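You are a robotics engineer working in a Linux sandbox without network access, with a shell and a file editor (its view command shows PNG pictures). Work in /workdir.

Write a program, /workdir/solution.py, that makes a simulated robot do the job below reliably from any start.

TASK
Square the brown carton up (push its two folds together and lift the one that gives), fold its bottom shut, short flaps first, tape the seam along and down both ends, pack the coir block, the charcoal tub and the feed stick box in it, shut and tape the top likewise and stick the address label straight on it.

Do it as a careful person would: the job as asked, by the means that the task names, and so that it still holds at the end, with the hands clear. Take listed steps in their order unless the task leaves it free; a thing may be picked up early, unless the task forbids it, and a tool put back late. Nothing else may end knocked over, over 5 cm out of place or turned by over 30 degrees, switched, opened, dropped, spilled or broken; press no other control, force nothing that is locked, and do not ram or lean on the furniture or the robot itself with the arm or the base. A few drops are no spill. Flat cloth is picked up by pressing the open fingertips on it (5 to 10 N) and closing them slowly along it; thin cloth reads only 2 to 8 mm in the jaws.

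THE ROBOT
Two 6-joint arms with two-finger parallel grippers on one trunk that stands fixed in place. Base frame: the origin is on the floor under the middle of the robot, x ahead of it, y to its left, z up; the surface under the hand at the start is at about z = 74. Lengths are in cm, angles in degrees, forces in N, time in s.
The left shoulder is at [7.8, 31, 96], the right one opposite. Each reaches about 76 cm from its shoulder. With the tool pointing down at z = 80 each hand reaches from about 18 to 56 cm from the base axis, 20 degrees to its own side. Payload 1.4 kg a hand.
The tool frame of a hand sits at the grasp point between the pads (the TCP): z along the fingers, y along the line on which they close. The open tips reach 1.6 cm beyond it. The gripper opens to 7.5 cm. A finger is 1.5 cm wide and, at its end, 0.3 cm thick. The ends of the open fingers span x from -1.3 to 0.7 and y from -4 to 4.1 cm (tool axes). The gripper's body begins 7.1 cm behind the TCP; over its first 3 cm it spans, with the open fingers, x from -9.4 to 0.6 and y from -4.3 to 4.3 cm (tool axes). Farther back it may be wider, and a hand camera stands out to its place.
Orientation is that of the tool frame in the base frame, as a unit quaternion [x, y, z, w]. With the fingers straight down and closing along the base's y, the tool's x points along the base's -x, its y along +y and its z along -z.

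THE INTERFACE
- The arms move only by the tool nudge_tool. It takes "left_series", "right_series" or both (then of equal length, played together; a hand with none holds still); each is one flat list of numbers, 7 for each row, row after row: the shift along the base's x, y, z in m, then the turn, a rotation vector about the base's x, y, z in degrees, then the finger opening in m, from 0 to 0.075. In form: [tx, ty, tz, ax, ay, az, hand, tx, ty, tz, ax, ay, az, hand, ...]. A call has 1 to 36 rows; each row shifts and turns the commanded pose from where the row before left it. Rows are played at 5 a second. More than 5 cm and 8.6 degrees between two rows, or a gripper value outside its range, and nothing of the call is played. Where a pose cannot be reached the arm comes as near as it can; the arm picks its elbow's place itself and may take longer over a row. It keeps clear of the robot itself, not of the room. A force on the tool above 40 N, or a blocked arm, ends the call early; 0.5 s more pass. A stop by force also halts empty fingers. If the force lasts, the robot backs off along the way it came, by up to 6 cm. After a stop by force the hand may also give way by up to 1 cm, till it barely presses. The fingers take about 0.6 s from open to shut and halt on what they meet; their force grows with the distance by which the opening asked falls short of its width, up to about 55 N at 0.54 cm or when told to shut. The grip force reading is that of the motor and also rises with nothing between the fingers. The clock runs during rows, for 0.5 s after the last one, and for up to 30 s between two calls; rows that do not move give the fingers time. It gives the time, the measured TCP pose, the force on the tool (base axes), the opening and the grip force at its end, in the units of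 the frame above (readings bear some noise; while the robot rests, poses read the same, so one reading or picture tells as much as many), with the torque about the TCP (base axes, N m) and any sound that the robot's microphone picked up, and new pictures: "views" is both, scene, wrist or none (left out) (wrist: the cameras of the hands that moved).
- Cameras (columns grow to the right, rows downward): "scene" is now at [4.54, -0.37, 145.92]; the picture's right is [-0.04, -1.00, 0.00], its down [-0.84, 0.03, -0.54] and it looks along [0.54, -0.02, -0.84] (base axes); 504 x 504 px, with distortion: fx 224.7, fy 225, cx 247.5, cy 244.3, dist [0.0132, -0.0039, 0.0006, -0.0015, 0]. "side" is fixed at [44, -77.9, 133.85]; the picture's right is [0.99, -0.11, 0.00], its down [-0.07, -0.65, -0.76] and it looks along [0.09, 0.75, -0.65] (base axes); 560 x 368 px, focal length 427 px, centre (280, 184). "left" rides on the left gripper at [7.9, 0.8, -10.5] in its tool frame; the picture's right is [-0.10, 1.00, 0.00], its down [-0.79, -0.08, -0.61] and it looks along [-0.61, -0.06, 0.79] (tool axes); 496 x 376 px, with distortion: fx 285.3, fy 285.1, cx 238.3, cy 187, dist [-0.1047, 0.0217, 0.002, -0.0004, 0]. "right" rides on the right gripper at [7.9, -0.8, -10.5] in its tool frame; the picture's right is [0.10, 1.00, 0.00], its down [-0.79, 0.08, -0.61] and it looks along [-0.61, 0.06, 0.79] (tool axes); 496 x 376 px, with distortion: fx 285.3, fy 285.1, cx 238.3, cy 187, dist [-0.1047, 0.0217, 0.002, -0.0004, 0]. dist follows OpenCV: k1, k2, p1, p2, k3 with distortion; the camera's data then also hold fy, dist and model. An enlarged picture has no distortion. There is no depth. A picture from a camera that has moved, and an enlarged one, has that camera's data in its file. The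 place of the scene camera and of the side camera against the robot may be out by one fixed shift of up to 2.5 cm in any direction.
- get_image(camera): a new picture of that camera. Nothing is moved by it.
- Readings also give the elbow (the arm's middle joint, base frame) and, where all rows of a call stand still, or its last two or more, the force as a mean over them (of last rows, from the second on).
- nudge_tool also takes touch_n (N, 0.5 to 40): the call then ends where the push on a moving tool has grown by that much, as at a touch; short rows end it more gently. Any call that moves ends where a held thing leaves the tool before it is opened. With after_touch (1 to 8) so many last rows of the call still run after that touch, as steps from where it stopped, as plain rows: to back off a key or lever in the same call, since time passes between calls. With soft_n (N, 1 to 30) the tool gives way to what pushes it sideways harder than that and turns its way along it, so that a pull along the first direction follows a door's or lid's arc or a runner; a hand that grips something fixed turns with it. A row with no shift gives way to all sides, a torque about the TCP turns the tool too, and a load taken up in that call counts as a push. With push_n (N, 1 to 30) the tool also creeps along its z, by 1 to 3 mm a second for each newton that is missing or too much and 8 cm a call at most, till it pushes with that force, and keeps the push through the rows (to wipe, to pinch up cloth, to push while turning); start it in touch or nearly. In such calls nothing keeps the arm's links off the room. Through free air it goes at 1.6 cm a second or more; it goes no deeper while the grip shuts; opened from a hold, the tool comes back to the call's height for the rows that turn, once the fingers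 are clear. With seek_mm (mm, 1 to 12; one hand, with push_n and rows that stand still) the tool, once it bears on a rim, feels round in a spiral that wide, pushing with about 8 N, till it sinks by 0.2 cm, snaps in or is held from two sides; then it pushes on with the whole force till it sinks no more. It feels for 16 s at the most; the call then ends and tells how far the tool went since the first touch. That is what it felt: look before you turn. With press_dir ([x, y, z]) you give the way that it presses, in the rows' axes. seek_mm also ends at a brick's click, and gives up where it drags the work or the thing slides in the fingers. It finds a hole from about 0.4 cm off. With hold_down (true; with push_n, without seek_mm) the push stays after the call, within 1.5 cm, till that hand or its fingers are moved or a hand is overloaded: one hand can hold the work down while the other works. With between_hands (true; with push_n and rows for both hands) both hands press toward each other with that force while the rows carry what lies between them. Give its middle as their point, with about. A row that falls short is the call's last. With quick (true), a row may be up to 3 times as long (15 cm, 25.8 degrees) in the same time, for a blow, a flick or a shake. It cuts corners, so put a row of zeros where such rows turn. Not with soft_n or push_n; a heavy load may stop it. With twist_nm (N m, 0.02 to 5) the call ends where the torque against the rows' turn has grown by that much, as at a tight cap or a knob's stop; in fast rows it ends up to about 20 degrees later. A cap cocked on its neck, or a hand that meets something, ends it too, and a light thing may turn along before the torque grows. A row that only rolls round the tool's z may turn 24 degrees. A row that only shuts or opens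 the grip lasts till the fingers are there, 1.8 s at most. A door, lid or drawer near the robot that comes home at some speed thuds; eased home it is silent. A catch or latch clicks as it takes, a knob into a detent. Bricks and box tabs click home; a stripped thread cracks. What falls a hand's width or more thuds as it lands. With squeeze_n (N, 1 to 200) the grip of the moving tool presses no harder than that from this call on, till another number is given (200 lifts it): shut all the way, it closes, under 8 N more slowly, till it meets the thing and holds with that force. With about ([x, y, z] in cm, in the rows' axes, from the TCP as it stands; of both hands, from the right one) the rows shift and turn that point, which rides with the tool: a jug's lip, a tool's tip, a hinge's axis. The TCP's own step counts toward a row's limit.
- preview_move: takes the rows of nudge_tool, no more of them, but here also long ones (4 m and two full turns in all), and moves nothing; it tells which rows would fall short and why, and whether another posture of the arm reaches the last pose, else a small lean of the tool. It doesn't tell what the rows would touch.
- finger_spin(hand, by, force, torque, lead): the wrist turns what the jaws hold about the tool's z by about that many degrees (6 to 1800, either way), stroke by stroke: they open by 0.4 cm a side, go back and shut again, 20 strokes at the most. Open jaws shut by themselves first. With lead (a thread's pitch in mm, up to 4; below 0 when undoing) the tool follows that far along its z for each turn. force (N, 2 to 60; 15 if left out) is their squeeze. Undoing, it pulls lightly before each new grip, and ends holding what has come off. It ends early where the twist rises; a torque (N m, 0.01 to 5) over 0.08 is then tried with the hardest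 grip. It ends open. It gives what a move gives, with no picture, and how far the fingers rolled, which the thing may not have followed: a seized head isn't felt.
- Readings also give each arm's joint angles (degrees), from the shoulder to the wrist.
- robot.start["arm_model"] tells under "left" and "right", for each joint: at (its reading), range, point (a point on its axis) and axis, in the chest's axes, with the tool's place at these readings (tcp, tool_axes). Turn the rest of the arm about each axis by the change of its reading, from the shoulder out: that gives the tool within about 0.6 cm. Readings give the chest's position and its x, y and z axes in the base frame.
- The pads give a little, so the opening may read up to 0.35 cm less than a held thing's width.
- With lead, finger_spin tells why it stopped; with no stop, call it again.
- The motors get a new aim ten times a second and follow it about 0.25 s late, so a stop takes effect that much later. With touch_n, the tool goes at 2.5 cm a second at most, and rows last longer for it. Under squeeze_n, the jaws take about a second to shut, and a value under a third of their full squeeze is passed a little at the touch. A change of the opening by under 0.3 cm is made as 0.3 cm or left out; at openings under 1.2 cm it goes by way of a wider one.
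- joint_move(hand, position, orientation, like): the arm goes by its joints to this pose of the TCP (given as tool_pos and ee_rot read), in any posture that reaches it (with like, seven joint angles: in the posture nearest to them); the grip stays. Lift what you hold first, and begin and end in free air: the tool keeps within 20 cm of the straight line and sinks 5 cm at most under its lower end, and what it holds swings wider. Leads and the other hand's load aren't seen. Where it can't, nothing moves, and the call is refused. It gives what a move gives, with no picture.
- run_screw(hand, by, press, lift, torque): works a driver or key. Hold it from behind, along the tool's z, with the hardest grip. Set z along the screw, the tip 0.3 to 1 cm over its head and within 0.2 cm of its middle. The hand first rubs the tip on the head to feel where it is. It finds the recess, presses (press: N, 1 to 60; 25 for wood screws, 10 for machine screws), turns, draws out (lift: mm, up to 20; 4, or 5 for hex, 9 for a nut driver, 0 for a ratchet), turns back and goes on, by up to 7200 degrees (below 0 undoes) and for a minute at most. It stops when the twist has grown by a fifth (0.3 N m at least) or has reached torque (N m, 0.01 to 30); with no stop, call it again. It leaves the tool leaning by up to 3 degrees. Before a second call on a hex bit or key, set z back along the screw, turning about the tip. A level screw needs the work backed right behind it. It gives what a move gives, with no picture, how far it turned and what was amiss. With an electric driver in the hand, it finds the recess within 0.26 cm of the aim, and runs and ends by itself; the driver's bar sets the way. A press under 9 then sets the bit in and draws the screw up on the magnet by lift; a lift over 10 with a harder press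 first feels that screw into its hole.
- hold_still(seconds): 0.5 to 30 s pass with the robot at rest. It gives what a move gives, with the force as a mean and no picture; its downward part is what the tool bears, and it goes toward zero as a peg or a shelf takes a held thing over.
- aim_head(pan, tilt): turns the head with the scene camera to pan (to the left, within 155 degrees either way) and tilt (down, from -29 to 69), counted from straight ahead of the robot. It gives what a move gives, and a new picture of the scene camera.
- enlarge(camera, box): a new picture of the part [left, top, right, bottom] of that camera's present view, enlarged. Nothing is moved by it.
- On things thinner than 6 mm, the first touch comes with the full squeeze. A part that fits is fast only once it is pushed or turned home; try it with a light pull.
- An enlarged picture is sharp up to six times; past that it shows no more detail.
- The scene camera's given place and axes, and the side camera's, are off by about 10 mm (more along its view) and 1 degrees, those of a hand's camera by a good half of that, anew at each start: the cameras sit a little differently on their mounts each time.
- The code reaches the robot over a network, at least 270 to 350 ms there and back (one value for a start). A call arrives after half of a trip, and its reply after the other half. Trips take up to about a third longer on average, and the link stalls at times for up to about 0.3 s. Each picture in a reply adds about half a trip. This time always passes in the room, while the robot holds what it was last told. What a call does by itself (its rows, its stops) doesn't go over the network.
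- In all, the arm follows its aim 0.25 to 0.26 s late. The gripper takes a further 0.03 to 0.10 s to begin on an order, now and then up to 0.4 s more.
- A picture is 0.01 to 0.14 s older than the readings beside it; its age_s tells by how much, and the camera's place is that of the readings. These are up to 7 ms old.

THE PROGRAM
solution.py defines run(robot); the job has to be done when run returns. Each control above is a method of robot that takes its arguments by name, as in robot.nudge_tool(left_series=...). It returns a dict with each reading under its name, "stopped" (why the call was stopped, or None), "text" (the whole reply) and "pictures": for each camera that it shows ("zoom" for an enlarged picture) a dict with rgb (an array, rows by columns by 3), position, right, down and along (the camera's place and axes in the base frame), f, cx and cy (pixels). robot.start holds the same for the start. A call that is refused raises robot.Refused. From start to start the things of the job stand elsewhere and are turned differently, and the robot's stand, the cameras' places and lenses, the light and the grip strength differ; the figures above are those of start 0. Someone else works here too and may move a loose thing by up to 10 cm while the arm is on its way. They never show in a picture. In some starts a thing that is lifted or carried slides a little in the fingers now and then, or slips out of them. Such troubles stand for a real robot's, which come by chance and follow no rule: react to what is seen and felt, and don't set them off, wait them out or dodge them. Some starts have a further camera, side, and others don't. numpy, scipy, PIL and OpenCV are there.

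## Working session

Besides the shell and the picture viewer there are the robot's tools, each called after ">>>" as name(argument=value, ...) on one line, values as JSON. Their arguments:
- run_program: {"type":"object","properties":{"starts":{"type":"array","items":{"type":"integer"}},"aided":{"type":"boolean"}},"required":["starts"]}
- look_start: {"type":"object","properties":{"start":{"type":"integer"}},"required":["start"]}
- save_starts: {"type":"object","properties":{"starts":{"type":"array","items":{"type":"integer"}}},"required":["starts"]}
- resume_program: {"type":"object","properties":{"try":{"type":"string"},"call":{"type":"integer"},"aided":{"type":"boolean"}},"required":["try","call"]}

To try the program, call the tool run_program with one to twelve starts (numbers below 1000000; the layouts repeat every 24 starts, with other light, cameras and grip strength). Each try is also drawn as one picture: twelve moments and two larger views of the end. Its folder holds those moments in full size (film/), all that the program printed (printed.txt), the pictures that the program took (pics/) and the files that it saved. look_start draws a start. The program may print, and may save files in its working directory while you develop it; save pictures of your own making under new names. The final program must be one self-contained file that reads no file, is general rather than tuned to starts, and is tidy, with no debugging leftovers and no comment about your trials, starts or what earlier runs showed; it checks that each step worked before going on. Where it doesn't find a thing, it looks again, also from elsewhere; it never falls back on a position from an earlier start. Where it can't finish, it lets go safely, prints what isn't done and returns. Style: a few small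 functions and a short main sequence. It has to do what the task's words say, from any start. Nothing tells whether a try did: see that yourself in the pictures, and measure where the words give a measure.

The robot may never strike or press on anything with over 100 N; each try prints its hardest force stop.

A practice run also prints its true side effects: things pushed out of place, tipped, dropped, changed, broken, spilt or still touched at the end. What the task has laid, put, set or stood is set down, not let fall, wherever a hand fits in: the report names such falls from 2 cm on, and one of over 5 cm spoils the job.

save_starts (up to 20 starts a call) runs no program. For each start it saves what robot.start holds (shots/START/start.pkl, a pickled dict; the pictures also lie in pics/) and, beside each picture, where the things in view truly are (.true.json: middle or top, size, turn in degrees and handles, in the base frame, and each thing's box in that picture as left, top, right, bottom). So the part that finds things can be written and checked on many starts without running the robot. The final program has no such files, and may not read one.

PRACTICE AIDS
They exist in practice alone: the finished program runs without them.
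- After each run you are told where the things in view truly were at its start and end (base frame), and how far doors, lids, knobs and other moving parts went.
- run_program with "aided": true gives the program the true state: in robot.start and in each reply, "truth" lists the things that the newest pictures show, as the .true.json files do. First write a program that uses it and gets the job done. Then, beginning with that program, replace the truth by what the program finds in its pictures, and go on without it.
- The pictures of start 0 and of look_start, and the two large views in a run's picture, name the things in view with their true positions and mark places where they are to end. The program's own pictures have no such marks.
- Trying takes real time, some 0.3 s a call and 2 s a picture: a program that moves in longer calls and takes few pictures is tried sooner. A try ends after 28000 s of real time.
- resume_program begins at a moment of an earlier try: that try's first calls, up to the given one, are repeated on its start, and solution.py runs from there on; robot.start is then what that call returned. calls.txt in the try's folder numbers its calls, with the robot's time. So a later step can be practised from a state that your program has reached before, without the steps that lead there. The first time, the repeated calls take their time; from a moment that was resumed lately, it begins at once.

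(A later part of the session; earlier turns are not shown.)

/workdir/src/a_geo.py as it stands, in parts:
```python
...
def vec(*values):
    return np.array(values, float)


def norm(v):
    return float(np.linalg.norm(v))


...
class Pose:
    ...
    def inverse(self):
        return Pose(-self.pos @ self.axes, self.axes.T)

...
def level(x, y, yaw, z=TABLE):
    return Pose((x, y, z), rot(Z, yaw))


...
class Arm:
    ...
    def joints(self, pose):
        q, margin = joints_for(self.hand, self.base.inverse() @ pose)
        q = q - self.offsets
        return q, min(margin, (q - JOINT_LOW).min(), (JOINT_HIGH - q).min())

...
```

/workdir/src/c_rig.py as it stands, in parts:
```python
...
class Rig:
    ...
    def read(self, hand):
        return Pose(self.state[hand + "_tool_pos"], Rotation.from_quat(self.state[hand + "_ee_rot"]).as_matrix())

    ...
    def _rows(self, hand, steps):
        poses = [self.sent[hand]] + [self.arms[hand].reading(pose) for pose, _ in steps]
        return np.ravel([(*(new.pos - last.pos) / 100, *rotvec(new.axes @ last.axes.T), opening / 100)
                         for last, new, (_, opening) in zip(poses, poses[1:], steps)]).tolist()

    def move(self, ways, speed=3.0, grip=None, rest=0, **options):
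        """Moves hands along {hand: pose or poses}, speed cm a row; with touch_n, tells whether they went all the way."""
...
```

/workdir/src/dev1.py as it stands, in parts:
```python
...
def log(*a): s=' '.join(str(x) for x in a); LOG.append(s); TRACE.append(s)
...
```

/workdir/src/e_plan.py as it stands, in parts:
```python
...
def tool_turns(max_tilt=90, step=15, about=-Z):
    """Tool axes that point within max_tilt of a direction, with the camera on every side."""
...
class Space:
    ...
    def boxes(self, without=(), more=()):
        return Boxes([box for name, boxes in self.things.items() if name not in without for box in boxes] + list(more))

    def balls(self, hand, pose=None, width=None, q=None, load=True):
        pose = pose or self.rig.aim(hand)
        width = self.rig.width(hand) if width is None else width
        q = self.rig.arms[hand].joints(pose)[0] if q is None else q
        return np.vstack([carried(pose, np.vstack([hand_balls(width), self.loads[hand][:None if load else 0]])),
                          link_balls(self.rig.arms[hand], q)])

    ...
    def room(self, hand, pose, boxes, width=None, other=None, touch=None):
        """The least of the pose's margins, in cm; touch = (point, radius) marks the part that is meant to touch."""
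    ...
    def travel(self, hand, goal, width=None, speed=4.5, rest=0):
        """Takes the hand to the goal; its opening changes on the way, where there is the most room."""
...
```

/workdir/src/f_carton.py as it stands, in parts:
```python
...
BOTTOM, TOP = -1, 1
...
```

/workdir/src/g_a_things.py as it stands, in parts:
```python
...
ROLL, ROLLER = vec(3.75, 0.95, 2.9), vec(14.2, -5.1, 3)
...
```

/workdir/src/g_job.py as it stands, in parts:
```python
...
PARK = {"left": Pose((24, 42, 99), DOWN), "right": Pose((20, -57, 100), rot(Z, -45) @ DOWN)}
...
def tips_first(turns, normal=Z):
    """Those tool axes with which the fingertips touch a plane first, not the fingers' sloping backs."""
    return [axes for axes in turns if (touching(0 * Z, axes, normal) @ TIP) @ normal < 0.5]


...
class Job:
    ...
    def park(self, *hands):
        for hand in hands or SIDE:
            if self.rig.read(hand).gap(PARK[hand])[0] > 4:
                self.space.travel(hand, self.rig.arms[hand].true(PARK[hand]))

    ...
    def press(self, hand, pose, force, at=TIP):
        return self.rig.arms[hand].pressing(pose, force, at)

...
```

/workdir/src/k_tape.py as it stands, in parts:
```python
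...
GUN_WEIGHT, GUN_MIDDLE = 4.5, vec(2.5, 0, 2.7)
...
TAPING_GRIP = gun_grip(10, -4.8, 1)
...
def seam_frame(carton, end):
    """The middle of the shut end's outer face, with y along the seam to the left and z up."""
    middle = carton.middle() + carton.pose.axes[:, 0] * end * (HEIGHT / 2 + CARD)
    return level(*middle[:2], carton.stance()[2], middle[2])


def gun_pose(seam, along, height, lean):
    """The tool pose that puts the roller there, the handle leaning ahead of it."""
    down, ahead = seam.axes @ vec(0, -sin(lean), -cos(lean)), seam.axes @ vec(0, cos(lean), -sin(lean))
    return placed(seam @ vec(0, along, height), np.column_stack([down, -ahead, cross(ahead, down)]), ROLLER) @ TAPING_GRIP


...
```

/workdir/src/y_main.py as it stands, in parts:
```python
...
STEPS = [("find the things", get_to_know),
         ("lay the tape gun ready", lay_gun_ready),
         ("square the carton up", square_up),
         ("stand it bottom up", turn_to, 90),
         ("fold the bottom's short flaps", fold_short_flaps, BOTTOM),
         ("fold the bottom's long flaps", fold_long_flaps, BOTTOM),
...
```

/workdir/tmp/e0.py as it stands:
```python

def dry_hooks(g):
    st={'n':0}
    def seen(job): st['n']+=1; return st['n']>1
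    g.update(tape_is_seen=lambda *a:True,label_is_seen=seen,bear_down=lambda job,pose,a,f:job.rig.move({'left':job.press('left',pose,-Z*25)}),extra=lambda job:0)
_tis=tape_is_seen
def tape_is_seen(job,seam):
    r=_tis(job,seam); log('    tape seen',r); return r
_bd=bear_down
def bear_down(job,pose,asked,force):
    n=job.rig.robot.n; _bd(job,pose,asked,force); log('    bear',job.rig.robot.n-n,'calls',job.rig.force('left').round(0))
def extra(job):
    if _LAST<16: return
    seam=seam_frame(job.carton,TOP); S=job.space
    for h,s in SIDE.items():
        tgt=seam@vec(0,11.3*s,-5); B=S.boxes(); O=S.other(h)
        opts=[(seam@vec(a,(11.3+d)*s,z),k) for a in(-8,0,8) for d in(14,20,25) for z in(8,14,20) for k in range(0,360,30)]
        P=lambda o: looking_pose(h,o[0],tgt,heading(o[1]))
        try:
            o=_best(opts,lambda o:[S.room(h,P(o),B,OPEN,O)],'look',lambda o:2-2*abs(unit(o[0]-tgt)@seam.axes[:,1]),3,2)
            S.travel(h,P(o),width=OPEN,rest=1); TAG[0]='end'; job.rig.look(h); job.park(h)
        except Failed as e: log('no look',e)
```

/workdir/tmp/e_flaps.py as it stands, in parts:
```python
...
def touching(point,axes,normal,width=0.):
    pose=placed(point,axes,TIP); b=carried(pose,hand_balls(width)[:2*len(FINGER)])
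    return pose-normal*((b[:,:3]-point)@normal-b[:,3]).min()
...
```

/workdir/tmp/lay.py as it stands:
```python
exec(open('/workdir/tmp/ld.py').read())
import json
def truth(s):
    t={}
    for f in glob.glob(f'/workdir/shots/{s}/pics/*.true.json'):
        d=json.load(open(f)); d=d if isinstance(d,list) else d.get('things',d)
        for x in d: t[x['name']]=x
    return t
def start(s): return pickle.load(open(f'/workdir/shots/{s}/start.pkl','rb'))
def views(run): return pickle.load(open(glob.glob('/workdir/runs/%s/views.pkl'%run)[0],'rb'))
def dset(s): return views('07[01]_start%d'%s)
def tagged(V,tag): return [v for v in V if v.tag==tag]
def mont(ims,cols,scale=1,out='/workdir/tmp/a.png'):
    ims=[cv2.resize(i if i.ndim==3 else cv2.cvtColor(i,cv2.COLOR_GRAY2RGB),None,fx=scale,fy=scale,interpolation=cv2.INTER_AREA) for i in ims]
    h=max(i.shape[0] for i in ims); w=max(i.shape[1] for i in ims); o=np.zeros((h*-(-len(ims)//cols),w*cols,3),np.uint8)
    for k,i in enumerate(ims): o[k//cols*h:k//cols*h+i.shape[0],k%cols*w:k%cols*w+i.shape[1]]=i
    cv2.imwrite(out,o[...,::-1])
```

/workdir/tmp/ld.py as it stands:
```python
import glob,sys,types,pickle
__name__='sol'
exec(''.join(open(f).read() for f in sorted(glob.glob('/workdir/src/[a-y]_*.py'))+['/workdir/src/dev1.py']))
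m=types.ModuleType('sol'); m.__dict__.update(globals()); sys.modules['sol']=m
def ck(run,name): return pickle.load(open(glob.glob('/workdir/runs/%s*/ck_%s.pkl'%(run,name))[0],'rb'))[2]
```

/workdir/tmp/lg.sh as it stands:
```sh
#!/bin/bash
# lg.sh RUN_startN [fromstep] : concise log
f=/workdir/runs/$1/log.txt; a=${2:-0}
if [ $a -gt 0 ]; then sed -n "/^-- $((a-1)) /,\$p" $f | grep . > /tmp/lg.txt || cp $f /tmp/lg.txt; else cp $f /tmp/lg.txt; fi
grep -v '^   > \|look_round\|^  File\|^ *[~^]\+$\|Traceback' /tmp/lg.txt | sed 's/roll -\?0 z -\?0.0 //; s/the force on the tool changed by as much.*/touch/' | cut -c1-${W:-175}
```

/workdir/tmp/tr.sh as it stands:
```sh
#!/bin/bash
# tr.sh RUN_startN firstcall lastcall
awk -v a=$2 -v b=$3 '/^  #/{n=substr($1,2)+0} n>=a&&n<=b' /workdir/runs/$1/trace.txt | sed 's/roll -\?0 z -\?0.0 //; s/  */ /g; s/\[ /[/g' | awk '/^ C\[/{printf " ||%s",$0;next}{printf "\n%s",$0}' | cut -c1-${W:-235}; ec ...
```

View /workdir/runs/082_start1/film.png

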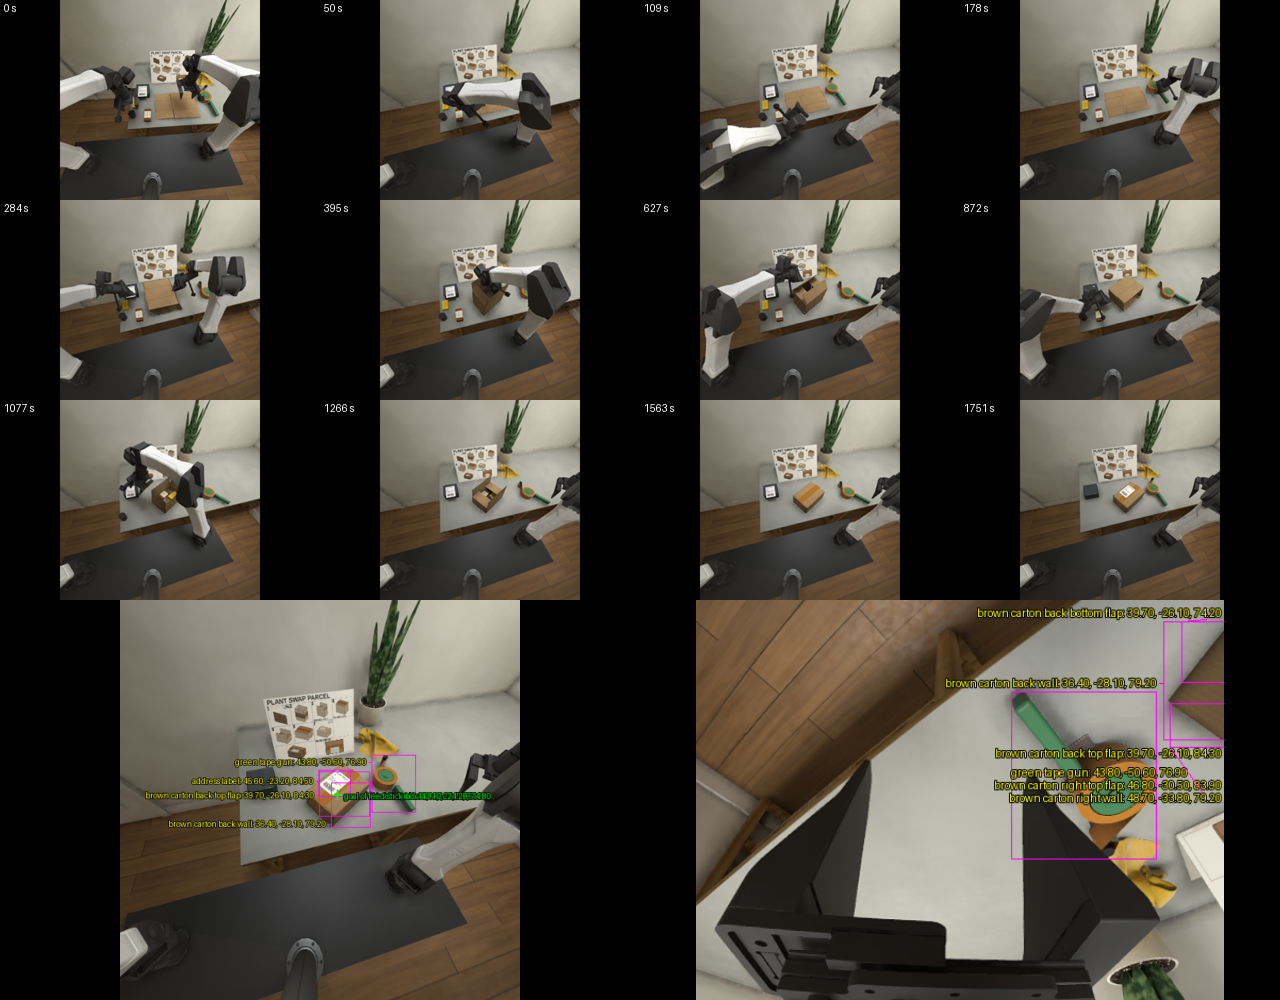

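```bash
cd /workdir && for s in 1 3 5; do echo "== $s"; grep "roll \[" runs/082_start$s/trace.txt | awk '/\[ *8\.5 /{n++} n==1 && !(/-25\./) {print; if(/ 3\. +[0-9]+\. +0\. +0\. *\]/) exit}' | sed 's/  */ /g' | cut -c1-120; done; echo; for s in 0 1 2 3 4 5 7; do echo "== $s"; grep "hold the carton" runs/082_start$s/log.txt | sed 's/array//g; s/  */ /g' | cut -c1-120; done
```

```text
== 1
 roll [ 8.5 1.2 45. 1. -6. ] -> [-0.1 9.4 0.3] F[-2. -2. -2.] rr
 roll [ 9.2 1.2 45. 1. -6. ] -> [-0.1 10.2 0.3] F[-1. -2. -2.] .
 roll [ 9.9 1.2 45. 1. -6. ] -> [-0.1 10.9 0.3] F[-2. -1. -1.] .
 roll [10.6 1.2 45. 1. -6. ] -> [-0. 12.6 -0.3] F[-1. -1. -1.] .
 roll [11.3 1.2 45. 1. -6. ] -> [-0. 13.4 -0.6] F[-0. -1. -5.] .
 roll [12.1 -1.3 45. -4.5 0. ] -> [ 0.4 11.8 -0.4] F[-3. 4. -2.] r
 roll [12.1 -3.3 45. -4.5 0. ] -> [ 1.6 11.4 -0.3] F[-0. 6. 8.] .
 roll [12.1 -4.8 45. -4.5 0. ] -> [ 2.5 11.4 -0.4] F[-2. 9. 13.] .
 roll [12.1 -4.8 35. -4.5 0. ] -> [ 1.2 12.1 -3.5] F[-1. 7. -2.] SrS
 roll [16.1 3. 35. 0. 0. ] -> [ 0.3 16.4 3.3] F[-0. -2. -4.] .
== 3
 roll [ 8.5 1.2 45. 1. -6. ] -> [-0.2 9.6 0.2] F[-2. -2. -3.] rr
 roll [ 9.2 1.2 45. 1. -6. ] -> [-0.2 10.4 0.2] F[-1. -1. -2.] r
 roll [ 9.9 1.2 45. 1. -6. ] -> [-0.2 10.9 0.1] F[-2. -2. -2.] .
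 roll [10.6 1.2 45. 1. -6. ] -> [-0.2 12.4 -0.5] F[-1. -2. -4.] .
 roll [11.3 1.2 45. 1. -6. ] -> [-0.2 13.4 -0.6] F[-1. -2. -4.] .
 roll [12.1 -1.3 45. -4.5 0. ] -> [ 0.3 11.8 -0.5] F[ 0. 3. -0.] .
 roll [12.1 -3.3 45. -4.5 0. ] -> [ 0.5 12. -2.3] F[-5. -2. -2.] .
 roll [12.1 -4.8 45. -4.5 0. ] -> [ 0.4 11.9 -3.7] F[-0. 1. 3.] rS
 roll [12.1 -4.8 35. -4.5 0. ] -> [ 0.9 12.1 -3.7] F[ 2. 7. -2.] .
 roll [12.1 -4.8 25. -4.5 0. ] -> [ 1.3 12.4 -3.4] F[ 3. 6. -1.] .
 roll [12.1 -4.8 15. -4.5 0. ] -> [ 1.7 12.7 -3.1] F[1. 7. 1.] .
 roll [16.1 3. 15. 0. 0. ] -> [ 0.3 16.4 3.3] F[-1. -1. -5.] .
== 5
 roll [ 8.5 1.2 45. 1. -6. ] -> [-0.3 9.5 0.3] F[-0. -2. -0.] rr
 roll [ 9.2 1.2 45. 1. -6. ] -> [-0.2 10.1 0.2] F[-2. -1. -1.] r
 roll [ 9.9 1.2 45. 1. -6. ] -> [-0.1 11. 0.2] F[ 0. -2. -0.] .
 roll [10.6 1.2 45. 1. -6. ] -> [-0.1 12.4 -0.4] F[-1. -1. -3.] .
 roll [11.3 1.2 45. 1. -6. ] -> [-0.4 13. -0.6] F[-2. -5. -6.] .
 roll [12.1 -1.3 45. -4.5 0. ] -> [ 0.3 11.5 0. ] F[-2. -2. 0.] .
 roll [12.1 -3.3 45. -4.5 0. ] -> [ 0.6 12.1 -2. ] F[-1. -1. 2.] r
 roll [12.1 -4.8 45. -4.5 0. ] -> [ 0.2 12. -4.1] F[-1. -1. -1.] rS
 roll [12.1 -4.8 35. -4.5 0. ] -> [ 0.6 12.1 -4.3] F[ 1. 6. -4.] .
 roll [12.1 -4.8 25. -4.5 0. ] -> [ 1. 12.5 -4. ] F[-0. 6. -4.] .
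 roll [12.1 -4.8 15. -4.5 0. ] -> [ 1.2 12.8 -3.7] F[ 1. 7. -2.] .
 roll [16.1 3. 15. 0. 0. ] -> [ 0.1 16.1 3.3] F[-1. -1. -6.] .

== 0
 > hold the carton (([-0.2, -0.8, -0.5]), ([-0.1, 0.5, -0.8])) 7 room 1.1 0s
 > hold the carton (([-0.2, -0.8, -0.5]), ([-0.1, 0.5, -0.8])) 7 room 1.1 0s
== 1
 > hold the carton (([ 0. , -0.9, -0.5]), ([-0.6, 0.4, -0.7])) 7 room 1.0 1s
 > hold the carton (([ 0. , -0.9, -0.5]), ([-0.6, 0.4, -0.7])) 7 room 1.0 1s
== 2
 > hold the carton (([-0.2, -0.8, -0.5]), ([-0.1, 0.5, -0.8])) 7 room 1.1 1s
 > hold the carton (([-0.2, -0.7, -0.7]), ([-0.6, 0.6, -0.5])) 7 room 0.9 1s
== 3
 > hold the carton (([-0.2, -0.8, -0.5]), ([-0.9, 0.4, -0.3])) 7 room 1.0 1s
== 4
 > hold the carton (([ 0. , -0.9, -0.5]), ([-0.6, 0.4, -0.7])) 2 room 1.2 1s
 > hold the carton (([ 0. , -0.7, -0.7]), ([-0.6, 0.5, -0.6])) 7 room 1.0 0s
== 5
 > hold the carton (([-0.2, -0.8, -0.5]), ([-0.1, 0.5, -0.8])) 2 room 1.3 1s
 > hold the carton (([-0.2, -0.8, -0.5]), ([-0.9, 0.4, -0.3])) 7 room 0.8 1s
 > hold the carton (([-0.3, -0.9, -0.3]), ([-0.7, 0.4, -0.6])) 7 room 1.1 1s
 > hold the carton (([-0.2, -0.8, -0.5]), ([-0.4, 0.5, -0.7])) 7 room 1.1 1s
 > hold the carton (([-0.2, -0.8, -0.5]), ([-0.4, 0.5, -0.7])) 7 room 1.1 1s
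== 7
 > hold the carton (([ 0. , -0.9, -0.5]), ([-0.3, 0.5, -0.8])) 7 room 1.1 1s
 > hold the carton (([ 0. , -0.9, -0.5]), ([-0.6, 0.4, -0.7])) 7 room 1.0 1s
```

```bash
cd /workdir && sed -n 1,110p src/e_plan.py
```

```text
# ---------------------------------------------------------------- keeping clear of things

FINGER = np.array([(x, y, z, r) for xs, y, z, r in (
    ((0.45, -0.15), 0.1, 1.38, 0.22), ((0.35, -0.9), 0.15, 0.5, 0.33), ((0.3, -0.9, -2.1), 0.25, -0.6, 0.4),
    ((0.15, -1.6, -3.3), 0.45, -2, 0.55), ((-0.1, -2.6, -5), 0.8, -3.5, 0.8),
    ((-0.4, -3, -5.5, -8.2), 1.2, -5.2, 1.15)) for x in xs])
PALM = np.array([(x, y, -7.25, 1.15) for x in (-0.2, -3.1, -6, -8.9) for y in (-2.9, 0, 2.9)]
                + [(-4.4, 0, -10.5, 3.1), (-4.4, 0, -13.5, 3.1), (1, 0, -11, 1.6), (4.5, 0, -11.5, 1.6),
                   (8.2, -1.3, -11.8, 2), (8.2, 1.3, -11.8, 2)])
LINK_RADII = vec(3.3, 3.3, 3.3, 4.1, 4.1, 4.3, 4, 4, 4, 4, 5, 4, 4, 4)
STAND = [(Pose((-3, 0, 70)), vec(17, 45, 19.3)), (Pose((0, 0, 120)), vec(5, 5, 32))]


def carried(pose, balls):
    return np.column_stack([pose @ balls[:, :3], balls[:, 3]])


def hand_balls(width):
    finger = FINGER + (0, width / 2, 0, 0)
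    return np.vstack([finger, finger * (1, -1, 1, 1), PALM])


def link_balls(arm, q):
    shoulder, elbow, joint, centre, _ = arm_links(arm.hand, q + arm.offsets)
    motor = unit(cross(centre - joint, heading(q[0] + 90)))
    points = [centre + 6 * motor, centre + 3.5 * motor, (centre + joint) / 2 + 4.5 * motor, centre, (centre + joint) / 2,
              *np.linspace(joint, elbow, 6), *np.linspace(elbow, shoulder, 6)[1:4]]
    return np.column_stack([arm.base @ points, LINK_RADII])


def ball_gap(these, those):
    apart = np.linalg.norm(these[:, None, :3] - those[None, :, :3], axis=2)
    return (apart - these[:, 3:] - those[:, 3]).min()


class Boxes:
    """Obstacles, each a pose and its half sizes."""

    def __init__(self, boxes):
        self.pos = np.array([pose.pos for pose, _ in boxes])[:, None]
        self.axes = np.array([pose.axes for pose, _ in boxes])
        self.half = np.array([half for _, half in boxes])[:, None]

    def gaps(self, balls):
        out = abs((balls[:, :3] - self.pos) @ self.axes) - self.half
        return (np.linalg.norm(np.maximum(out, 0), axis=2) + np.minimum(out.max(2), 0)).min(0) - balls[:, 3]


def tool_turns(max_tilt=90, step=15, about=-Z):
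    """Tool axes that point within max_tilt of a direction, with the camera on every side."""
    frame = tool_axes(about, X if abs(about[0]) < 0.9 else Z)
    return [frame @ rot(heading(side), tilt) @ rot(Z, roll)
            for tilt in np.arange(0, max_tilt + 1, step)
            for side in np.linspace(0, 360, max(1, round(360 * sin(tilt) / step)), endpoint=False)
            for roll in np.arange(0, 360, 1.5 * step)]


def stopovers(first, last):
    """Joint angles to try on the way from one posture to another: none, then the arm raised, then any nearby."""
    inside = lambda q: np.clip(q, JOINT_LOW + 10, JOINT_HIGH - 10)
    yield first
    for lift in (10, 20, 30, 42):
        for q in (first, last):
            yield inside(q + vec(0, -1, 0, 1, 0, 0) * min(lift, q[1] + 15))
    random = np.random.default_rng(0)
    for attempt in range(500):
        spread = vec(12, 12, 12, 18, 18, 18) * min(0.4 + attempt / 50, 2.5)
        yield inside(first + (last - first) * random.uniform(-0.1, 1.1) + spread * random.normal(size=6) - (0, 12, 0, -8, 0, 0))


class Space:
    """Knows what stands in the room, rates hand poses by the room they leave and finds ways between them."""

    def __init__(self, rig):
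        self.rig, self.stand = rig, Boxes(STAND)
        self.things = {"table": [(Pose((90, 0, TABLE - 20)), vec(80, 120, 20))]}
        self.loads = {hand: np.zeros((0, 4)) for hand in SIDE}

    def boxes(self, without=(), more=()):
        return Boxes([box for name, boxes in self.things.items() if name not in without for box in boxes] + list(more))

    def balls(self, hand, pose=None, width=None, q=None, load=True):
        pose = pose or self.rig.aim(hand)
        width = self.rig.width(hand) if width is None else width
        q = self.rig.arms[hand].joints(pose)[0] if q is None else q
        return np.vstack([carried(pose, np.vstack([hand_balls(width), self.loads[hand][:None if load else 0]])),
                          link_balls(self.rig.arms[hand], q)])

    def other(self, hand):
        return self.balls("left" if hand == "right" else "right")

    def room(self, hand, pose, boxes, width=None, other=None, touch=None):
        """The least of the pose's margins, in cm; touch = (point, radius) marks the part that is meant to touch."""
        q, margin = self.rig.arms[hand].joints(pose)
        if margin < 0:
            return margin / 5
        balls = self.balls(hand, pose, width, q)
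        gaps = boxes.gaps(balls)
        if touch is not None:
            gaps += 3 * np.clip(1.5 - np.linalg.norm(balls[:, :3] - touch[0], axis=1) / touch[1], 0, 1)
        apart = 9 if other is None else ball_gap(balls, other) - 1.5
        return min(margin / 5, gaps.min(), self.stand.gaps(balls[:-2]).min() - 1.5, apart)

    @staticmethod
    def best(options, rooms, what, cost=lambda option: 0, enough=2.0, least=0.2):
        """The option with the most room for its cost; rooms(option) yields its margins one by one."""
        chosen, top = None, -np.inf
        for option in sorted(options, key=cost):
            price, room = cost(option), enough
```

```bash
cd /workdir && cat > tmp/t4.py <<'E'
exec(open('/workdir/tmp/lay.py').read())
import re
def cmd(job,seam,p):
    held=TAPING_GRIP.inverse()
    return job.press("right", job.press("right", gun_pose(seam,*p[:3]), Z*GUN_WEIGHT, held@GUN_MIDDLE), seam.axes@vec(0,*p[3:]), held@ROLLER)
for s in (0,1,2,3,4,5,7):
    L=re.findall(r'hold the carton \(array\((.*?)\), array\((.*?)\)\) (\d)',open('runs/082_start%d/log.txt'%s).read())
    for k,(z,x,a) in enumerate(L):
        end=BOTTOM if k==0 or s==0 else TOP
        job=ck('082_start%d'%s,5 if end==BOTTOM else 12); seam=seam_frame(job.carton,end); S=job.space
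        z,x=np.array(eval(z)),np.array(eval(x)); ax=min(tool_turns(72,12),key=lambda A:norm(A[:,2]-z)+norm(A[:,0]-x))
        P=touching(seam@vec(5.6,int(a),0),ax,Z); Pf=job.press('left',P,-Z*22); o=''
        for name,(pl,pts) in dict(plain=(P,[(12.5,0,45,0,0)]),edge=(Pf,[(11.3,1.2,45,1,-6)]),wall=(Pf,[(12.1,-4.8,45,-4.5,0)]),cut=(Pf,[(12.1,-4.8,35,-4.5,0)]),e55=(Pf,[(11.3,1.2,55,1,-6)]),w55=(Pf,[(12.1,-4.8,55,-4.5,0)])).items():
            A=S.balls('left',pl,0); B=S.balls('right',cmd(job,seam,pts[0]),2.2)
            d=np.linalg.norm(A[:,None,:3]-B[None,:,:3],axis=2)-A[:,3:]-B[:,3]; i,j=np.unravel_index(d.argmin(),d.shape)
            o+=' %s %.1f(%d,%d)'%(name,d.min(),i-len(A),j-len(B))
        print(s,k,o,'m55 %.0f'%min(job.rig.arms['right'].joints(cmd(job,seam,p))[1] for p in[(11.3,1.2,55,1,-6),(12.1,-4.8,55,-4.5,0)]))
E
grep -n "def ck" -A4 tmp/ld.py | cut -c1-200; python tmp/t4.py
```

```text
5:def ck(run,name): return pickle.load(open(glob.glob('/workdir/runs/%s*/ck_%s.pkl'%(run,name))[0],'rb'))[2]
0 0  plain 5.2(-7,-63) edge 4.9(-7,-65) wall 5.8(-6,-50) cut 7.2(-6,-50) e55 4.2(-5,-50) w55 5.6(-5,-33) m55 27
0 1  plain 5.2(-7,-63) edge 4.9(-7,-65) wall 5.8(-6,-50) cut 7.2(-6,-50) e55 4.2(-5,-50) w55 5.6(-5,-33) m55 27
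1 0  plain 4.6(-8,-65) edge 4.7(-8,-65) wall 5.5(-6,-50) cut 6.6(-9,-65) e55 4.0(-7,-63) w55 4.9(-6,-33) m55 29
1 1  plain 5.1(-8,-65) edge 5.0(-8,-65) wall 6.6(-6,-50) cut 6.8(-9,-65) e55 4.6(-8,-65) w55 6.1(-6,-33) m55 19
2 0  plain 5.8(-5,-50) edge 5.5(-7,-65) wall 7.0(-6,-50) cut 7.6(-6,-50) e55 4.9(-5,-50) w55 6.7(-6,-33) m55 29
2 1  plain 4.7(-4,-50) edge 5.3(-4,-50) wall 6.8(-4,-50) cut 7.5(-5,-50) e55 4.0(-4,-50) w55 6.2(-4,-33) m55 22
3 0  plain 5.0(-4,-50) edge 5.8(-6,-65) wall 5.4(-4,-50) cut 7.7(-5,-50) e55 2.9(-4,-50) w55 4.5(-4,-50) m55 27
4 0  plain 4.4(-7,-65) edge 4.5(-7,-65) wall 6.0(-8,-48) cut 6.2(-8,-65) e55 3.8(-7,-65) w55 5.9(-5,-33) m55 24
4 1  plain 6.0(-8,-48) edge 5.4(-8,-48) wall 7.6(-10,-48) cut 6.9(-9,-48) e55 5.7(-8,-48) w55 6.5(-16,-66) m55 12
5 0  plain 4.8(-6,-65) edge 4.5(-6,-65) wall 5.6(-4,-50) cut 6.9(-7,-65) e55 3.7(-4,-50) w55 4.9(-4,-33) m55 25
5 1  plain 4.0(-4,-50) edge 4.7(-4,-50) wall 6.2(-5,-50) cut 7.3(-6,-50) e55 2.7(-4,-50) w55 5.6(-4,-33) m55 25
5 2  plain 4.5(-4,-50) edge 5.3(-4,-50) wall 6.5(-5,-50) cut 8.0(-5,-50) e55 3.1(-4,-50) w55 5.6(-4,-33) m55 25
5 3  plain 3.9(-5,-50) edge 4.2(-5,-50) wall 5.9(-6,-33) cut 6.3(-6,-50) e55 3.4(-4,-50) w55 6.1(-5,-33) m55 25
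5 4  plain 3.9(-5,-50) edge 4.2(-5,-50) wall 5.9(-6,-33) cut 6.3(-6,-50) e55 3.4(-4,-50) w55 6.1(-5,-33) m55 25
7 0  plain 4.6(-8,-65) edge 4.8(-8,-65) wall 6.0(-9,-48) cut 6.1(-9,-65) e55 4.1(-8,-65) w55 5.8(-6,-50) m55 25
7 1  plain 4.3(-8,-65) edge 4.5(-8,-65) wall 5.2(-6,-50) cut 6.2(-9,-65) e55 3.8(-6,-50) w55 4.8(-6,-33) m55 20
```

```bash
cd /workdir && cp tmp/e.py tmp/e0.py && cat >> tmp/e.py <<'E'
def get_to_know(job):
    import pickle
    rig,S=job.rig,job.space; rig.move(PARK,speed=4); D=[]; R=np.random.default_rng(0); held=TAPING_GRIP.inverse()
    cmd=lambda seam,p: job.press("right", job.press("right", gun_pose(seam,*p[:3]), Z*GUN_WEIGHT, held@GUN_MIDDLE), seam.axes@vec(0,*p[3:]), held@ROLLER)
    for x,y,z in [(43,-22,84.8),(43,-16,84.8),(48,-20,84.8),(43,-22,92.4),(43,-16,92.4),(48,-20,92.4)]:
        seam=level(x,y,30,z); B=S.boxes()
        turns=[a for a in tips_first(tool_turns(72,12)) if a[:,2]@seam.axes[:,0]<.1]
        G=[cmd(seam,p) for p in[(0,1.2,0,1,-10),(4,1.2,20,1,-10),(8.5,1.2,45,1,-6),(11.3,1.2,45,1,-6),(11.3,1.2,55,1,-6),(12.1,-2,55,-4.5,0),(12.1,-5.5,55,-4.5,0),(12.1,-5.5,35,-4.5,0)]]
        gun=np.vstack([S.balls('right',g,2.2) for g in G])
        C=[P for a in turns for al in(2,7) for P in[job.press('left',touching(seam@vec(5.6,al,0),a,Z),-Z*22)] if S.room('left',P,B,0,gun)>0]
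        log(x,y,z,len(C)); C=[C[i] for i in R.permutation(len(C))[:45]]
        job.park('left'); S.travel('right',G[0],width=2.2); S.travel('left',C[0]+Z*3,width=0)
        for P in C:
            L=[P]*len(G); t=rig.robot.preview_move(left_series=rig._rows('left',[(p,0) for p in L]),right_series=rig._rows('right',[(p,2.2) for p in G]))['text']
            D.append((P,G,t))
    pickle.dump([((P.pos,P.axes),[(g.pos,g.axes) for g in G],t) for P,G,t in D],open('prev.pkl','wb'))
STEPS[0]=('x',get_to_know)
E
./m 0-0 +once
```

```text
(no output)
```

```bash
cd /workdir && tmp/lg.sh 082_start0 9 | head -24 | cut -c1-170; W=170 tmp/tr.sh 082_start0 417 424 | cut -c1-150; sed -n '/^def views_of/,/^def confirm(/p' src/g_look.py
```

```text
-- 8 pack the coir block done, call 399, t 1255, real 2170
    locate:1090  feed s P(50.8,16.1,74.0;82) err [-0.   0.2] -0
    confirm:1124  feed s P(50.8,16.0,74.0;82) err [-0.   0.1] -0
    confirm:1124  feed s P(50.8,16.0,74.0;83) err [-0.   0.1] 0
    locate:1090  feed s P(47.5,6.2,74.0;161) err [0.  0.2] 1
    confirm:1124  feed s P(47.6,6.4,74.0;160) err [0.1 0.4] 0
    confirm:1124  feed s P(47.6,6.2,74.0;160) err [0.1 0.2] 0
  !! #420 pack:2190 trav. ['stopped in row 6 (right hand): the held thing left the tool; the commanded pose is now the measured one']
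Trouble: a move was stopped in row 6 (right hand): the held thing left the tool.
    saw C[ 41.8 -23.3  27.8 270. ] ang 88 bb=90 fb=90 lb=90 rb=90 rt=-3 q0.90  err [-0.3  0.1 -0.1 -0.1] ang +0 
Trouble: the feed stick box is not to be seen.
    saw C[ 41.8 -23.4  27.8 270. ] ang 87 bb=90 fb=90 lb=90 rb=90 rt=-2 q0.89  err [-0.3  0.1 -0.1 -0.1] ang -0 
Trouble: the feed stick box is not to be seen.
    saw C[ 41.8 -23.3  28.1 270. ] ang 88 bb=90 fb=90 lb=90 rb=90 rt=-3 q0.90  err [-0.3  0.2  0.3 -0.1] ang +0 
Trouble: the feed stick box is not to be seen.
  !! #482 withdraw:867 move. ['left hand out of reach, approached as far as the arm can: row 4 (row 4: joint 4 at its end (1 is at the shoulder); short by 0.4 cm and 0.0 
    saw C[ 41.7 -23.3  27.9 270. ] ang 88 bb=90 fb=90 lb=90 rb=90 rt=-3 q0.90  err [-0.4  0.2  0.1 -0.1] ang +0 
Trouble: the feed stick box is not to be seen.
    saw C[ 41.8 -23.3  27.7 270. ] ang 88 bb=90 fb=90 lb=90 rb=90 rt=-3 q0.90  err [-0.3  0.2 -0.2 -0.1] ang +0 
Trouble: the feed stick box is not to be seen.
    elif not attempt(job,globals()[step.__name__],*args): raise Failed('gave up')
sol.Failed: gave up

 #418 t1317 pick_up:1136 set_. R tip[45.7 6.9 75.4] lag[0. -0.1 0.2] F[-2. -3. -1.] w4.71 || C[42.1 -23.4 28. 270. ] ang 88 bb=90 fb=90 lb=90 rb=90
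 #419 t1319 pick_up:1139 move. R tip[45.7 6.8 80.2] lag[0. -0.2 -0.1] F[1. 1. -1.] w4.71 || C[42.1 -23.4 28. 270. ] ang 88 bb=90 fb=90 lb=90 rb=90 | f
 > pack the feed stick box 0 room 1.1 0s
 #420 t1322 pack:2190 trav. R tip[45.6 1.8 90.4] lag[0. 0. 0.] F[1. 1. -1.] w3.04 || C[42.1 -23.4 28. 270. ] ang 88 bb=90 fb=90 lb=90 rb=90 | feed in 
 !! #420 pack:2190 trav. ['stopped in row 6 (right hand): the held thing left the tool; the commanded pose is now the measured one']
Trouble: a move was stopped in row 6 (right hand): the held thing left the tool.
 #421 t1323 back_off:2311 let_. L tip[23.7 42. 97.6] lag[0. 0. 0.] F[-1. 0. -0.] w7.50 || C[42.1 -23.4 28. 270. ] ang 88 bb=90 fb=90 lb=90 rb=90 | fee
 #422 t1324 withdraw:867 move. L tip[23.7 42. 97.6] lag[0. -0. 0.] F[1. 1. 0.] w7.50 || C[42.1 -23.4 28. 270. ] ang 88 bb=90 fb=90 lb=90 rb=90 | feed 
 #423 t1326 back_off:2306 set_. R tip[45.5 1.9 90.4] lag[-0. 0. -0.] F[-0. -1. -0.] w0.00 || C[42.1 -23.4 28. 270. ] ang 88 bb=90 fb=90 lb=90 rb=90 | 
 #424 t1327 back_off:2309 let_. R tip[45.5 1.9 90.4] lag[-0. 0. -0.] F[0. -1. 0.] w2.99 || C[42.1 -23.4 28. 270. ] ang 88 bb=90 fb=90 lb=90 rb=90 | fe

def views_of(job, middle, radius):
    """Pictures of a part of the table: from the head, again with the arms parked, then from the hands."""
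    yield job.rig.zoom(around_point(middle, radius))
    job.park()
    yield job.rig.zoom(around_point(middle, radius + 10))
    for hand in SIDE:
        for pose in looking_poses(job.space, hand, middle, 2):
            job.space.travel(hand, pose, rest=1)
            yield job.rig.look(hand)
        job.park(hand)


def spot(job, view, kind, middle, radius, least=0.35):
    """The pose of a thing that a picture shows on the table within the radius, or None."""
    allowed = lambda at: norm((at - middle)[:2]) < radius and job.edge - 2 < at[0] < job.edge + 46
    return Sight(view, job.hidden(view, middle, kind is not FLAT)).find(kind.shape, kind.yaws, allowed, kind.z, least)


def search(job, kind, middle, radius, what):
    for view in views_of(job, middle, radius):
        pose = spot(job, view, kind, middle, radius)
        if pose:
            return pose
    raise Failed("the %s is not to be seen" % what)


def locate(job, name, middle=None, radius=14):
    """Looks for a thing round where it was, and then more closely where it is found."""
    pose = search(job, KINDS[name], job.places[name].pos if middle is None else middle, radius, name)
    if radius > 20:
        pose = search(job, KINDS[name], pose.pos, 18 if name == GUN else 12, name)
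    job.put(name, pose)


def rim_strength(view, seen, rim, blur):
    """A function that tells how well the rim of a thing in some pose lies on the picture's edges, from 0 to 1."""
    tint = cv2.split(cv2.GaussianBlur(tints(view.rgb), (0, 0), blur))

    def strength(pose):
        at, normal = rim.in_view(view, pose)
        shown = view.shows(at, 2 * blur) & (sample(seen, at, 0) > 0)
        across = at[shown, None] + blur * normal[shown, None] * vec(-1.5, 0, 1.5)[:, None]
        steps = np.linalg.norm([np.diff(sample(channel, across)) for channel in tint], axis=0).sum(1) ** 2
        return (steps / (steps + 0.02)).sum() / (0.7 * len(steps) + 0.3 * len(at))
    return strength


def look_again(job, view, kind, before):
    """The pose in which a new picture shows a thing, or None if it has been moved."""
    seen = np.uint8(~job.hidden(view, before.pos, kind is not FLAT))
    per_cm, pose = view.focal[0] / norm(view.camera.pos - before.pos), before
    turn = 40 * (len(kind.yaws) > 1) / np.ptp(kind.rim.points, axis=0).max()
    for step, reach in ((0.4, 14), (0.2, 3), (0.08, 2)):
        strength = rim_strength(view, seen, kind.rim, max(1, 0.4 * step * per_cm))
        moves = step * np.array(list(product(range(-reach, reach + 1), range(-reach, reach + 1), {-2 * turn, 0, 2 * turn})))
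        pose = max((pose @ level(*move, 0) for move in moves), key=lambda pose: strength(pose) - norm(pose.pos - before.pos) / 80)
    return pose if strength(pose) > 0.3 and pose.gap(before)[0] < 2.3 else None


def confirm(job, hand, name):
```

```bash
cd /workdir && ls && wc -l src/*.py && cat tmp/e.py | tail -60 && cat m
```

```text
b.py
m
old
pics
runs
shots
solution.py
src
start0
tmp
   206 src/a_geo.py
   118 src/b_view.py
   120 src/b_wshape.py
   130 src/c_rig.py
   122 src/d_cal.py
   118 src/dev1.py
   171 src/e_plan.py
    67 src/f_carton.py
    40 src/g_a_things.py
    76 src/g_job.py
   155 src/g_look.py
   135 src/g_see.py
   174 src/h_square.py
    37 src/harness.py
   142 src/i_turn.py
   128 src/j_flaps.py
   248 src/k_tape.py
   169 src/l_pack.py
    95 src/m_label.py
    82 src/y_main.py
  2533 total

def dry_hooks(g):
    st={'n':0}
    def seen(job): st['n']+=1; return st['n']>1
    g.update(tape_is_seen=lambda *a:True,label_is_seen=seen,bear_down=lambda job,pose,a,f:job.rig.move({'left':job.press('left',pose,-Z*25)}),extra=lambda job:0)
_tis=tape_is_seen
def tape_is_seen(job,seam):
    r=_tis(job,seam); log('    tape seen',r); return r
_bd=bear_down
def bear_down(job,pose,asked,force):
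    n=job.rig.robot.n; _bd(job,pose,asked,force); log('    bear',job.rig.robot.n-n,'calls',job.rig.force('left').round(0))
def extra(job):
    if _LAST<16: return
    seam=seam_frame(job.carton,TOP); S=job.space
    for h,s in SIDE.items():
        tgt=seam@vec(0,11.3*s,-5); B=S.boxes(); O=S.other(h)
        opts=[(seam@vec(a,(11.3+d)*s,z),k) for a in(-8,0,8) for d in(14,20,25) for z in(8,14,20) for k in range(0,360,30)]
        P=lambda o: looking_pose(h,o[0],tgt,heading(o[1]))
        try:
            o=_best(opts,lambda o:[S.room(h,P(o),B,OPEN,O)],'look',lambda o:2-2*abs(unit(o[0]-tgt)@seam.axes[:,1]),3,2)
            S.travel(h,P(o),width=OPEN,rest=1); TAG[0]='end'; job.rig.look(h); job.park(h)
        except Failed as e: log('no look',e)

_roll=Strip.roll; _centre=Strip.centre
def _roll2(s,*p,**k):
    t=_roll(s,*p,**k); h=''.join(l for l in t.splitlines() if 'heard' in l); h=h.replace('heard:','').replace('rip','r').replace('snap','S').replace(' ','').replace(',','') or '.'
    s.txt=getattr(s,'txt','')+' '+h
    TRACE.append('      roll %s -> %s F%s %s'%(np.array(p[-1]).round(1),(s.aim.inverse()@(s.rig.pose('right')@(TAPING_GRIP.inverse()@ROLLER))).round(1),(s.rig.force('right')@s.seam.axes).round(0),h)); return t
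def _centre2(s):
    a=s.aim.pos; _centre(s); d=(a-s.aim.pos)@s.seam.axes[:,0]; s.txt+=' [%+.1f]'%d if d else ' [?]'; TRACE.append('      centre %.2f'%d)
Strip.roll=_roll2; Strip.centre=_centre2
_cut=Strip.cut
def _cut2(s):
    s.txt+=' |'; _cut(s); log('    strip',s.txt)
Strip.cut=_cut2
def get_to_know(job):
    import pickle
    rig,S=job.rig,job.space; rig.move(PARK,speed=4); D=[]; R=np.random.default_rng(0); held=TAPING_GRIP.inverse()
    cmd=lambda seam,p: job.press("right", job.press("right", gun_pose(seam,*p[:3]), Z*GUN_WEIGHT, held@GUN_MIDDLE), seam.axes@vec(0,*p[3:]), held@ROLLER)
    for x,y,z in [(43,-22,84.8),(43,-16,84.8),(48,-20,84.8),(43,-22,92.4),(43,-16,92.4),(48,-20,92.4)]:
        seam=level(x,y,30,z); B=S.boxes()
        turns=[a for a in tips_first(tool_turns(72,12)) if a[:,2]@seam.axes[:,0]<.1]
        G=[cmd(seam,p) for p in[(0,1.2,0,1,-10),(4,1.2,20,1,-10),(8.5,1.2,45,1,-6),(11.3,1.2,45,1,-6),(11.3,1.2,55,1,-6),(12.1,-2,55,-4.5,0),(12.1,-5.5,55,-4.5,0),(12.1,-5.5,35,-4.5,0)]]
        gun=np.vstack([S.balls('right',g,2.2) for g in G])
        C=[P for a in turns for al in(2,7) for P in[job.press('left',touching(seam@vec(5.6,al,0),a,Z),-Z*22)] if S.room('left',P,B,0,gun)>0]
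        log(x,y,z,len(C)); C=[C[i] for i in R.permutation(len(C))[:45]]
        job.park('left'); S.travel('right',G[0],width=2.2); S.travel('left',C[0]+Z*3,width=0)
        for P in C:
            L=[P]*len(G); t=rig.robot.preview_move(left_series=rig._rows('left',[(p,0) for p in L]),right_series=rig._rows('right',[(p,2.2) for p in G]))['text']
            D.append((P,G,t))
    pickle.dump([((P.pos,P.axes),[(g.pos,g.axes) for g in G],t) for P,G,t in D],open('prev.pkl','wb'))
STEPS[0]=('x',get_to_know)
#!/usr/bin/env python3
"""m FIRST-LAST [RUN] [+once] : builds solution.py = src/[a-y]_*.py + dev1 + tmp/e.py + harness; with RUN resumes from its ck_(FIRST-1)"""
import sys,glob,os,pickle,pickletools
os.chdir('/workdir'); fl=[x for x in sys.argv[1:] if x[0]=='+']; a=[x for x in sys.argv[1:] if x[0]!='+']
src=''.join(open(f).read() for f in sorted(glob.glob('src/[a-y]_*.py'))+['src/dev1.py','tmp/e.py'])
res=None; first,last=map(int,a[0].split('-'))
if len(a)>1:
    runs=[r for r in sorted(glob.glob('/workdir/runs/'+(a[1] if '_' in a[1] else a[1]+'*'))) if os.path.exists(r+'/ck_%d.pkl'%(first-1))]
    res=runs[-1]+'/ck_%d.pkl'%(first-1)
    n=next(arg for op,arg,_ in pickletools.genops(open(res,'rb')) if op.name.startswith('BININT'))
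    print('resume',os.path.basename(runs[-1]),'call',n)
open('solution.py','w').write(src+'\n_FIRST,_LAST=%d,%d\n_RESUME=%r\n_ONCE=%r\n'%(first,last,res,'+once' in fl)+open('src/harness.py').read())
compile(open('solution.py').read(),'solution.py','exec')
```

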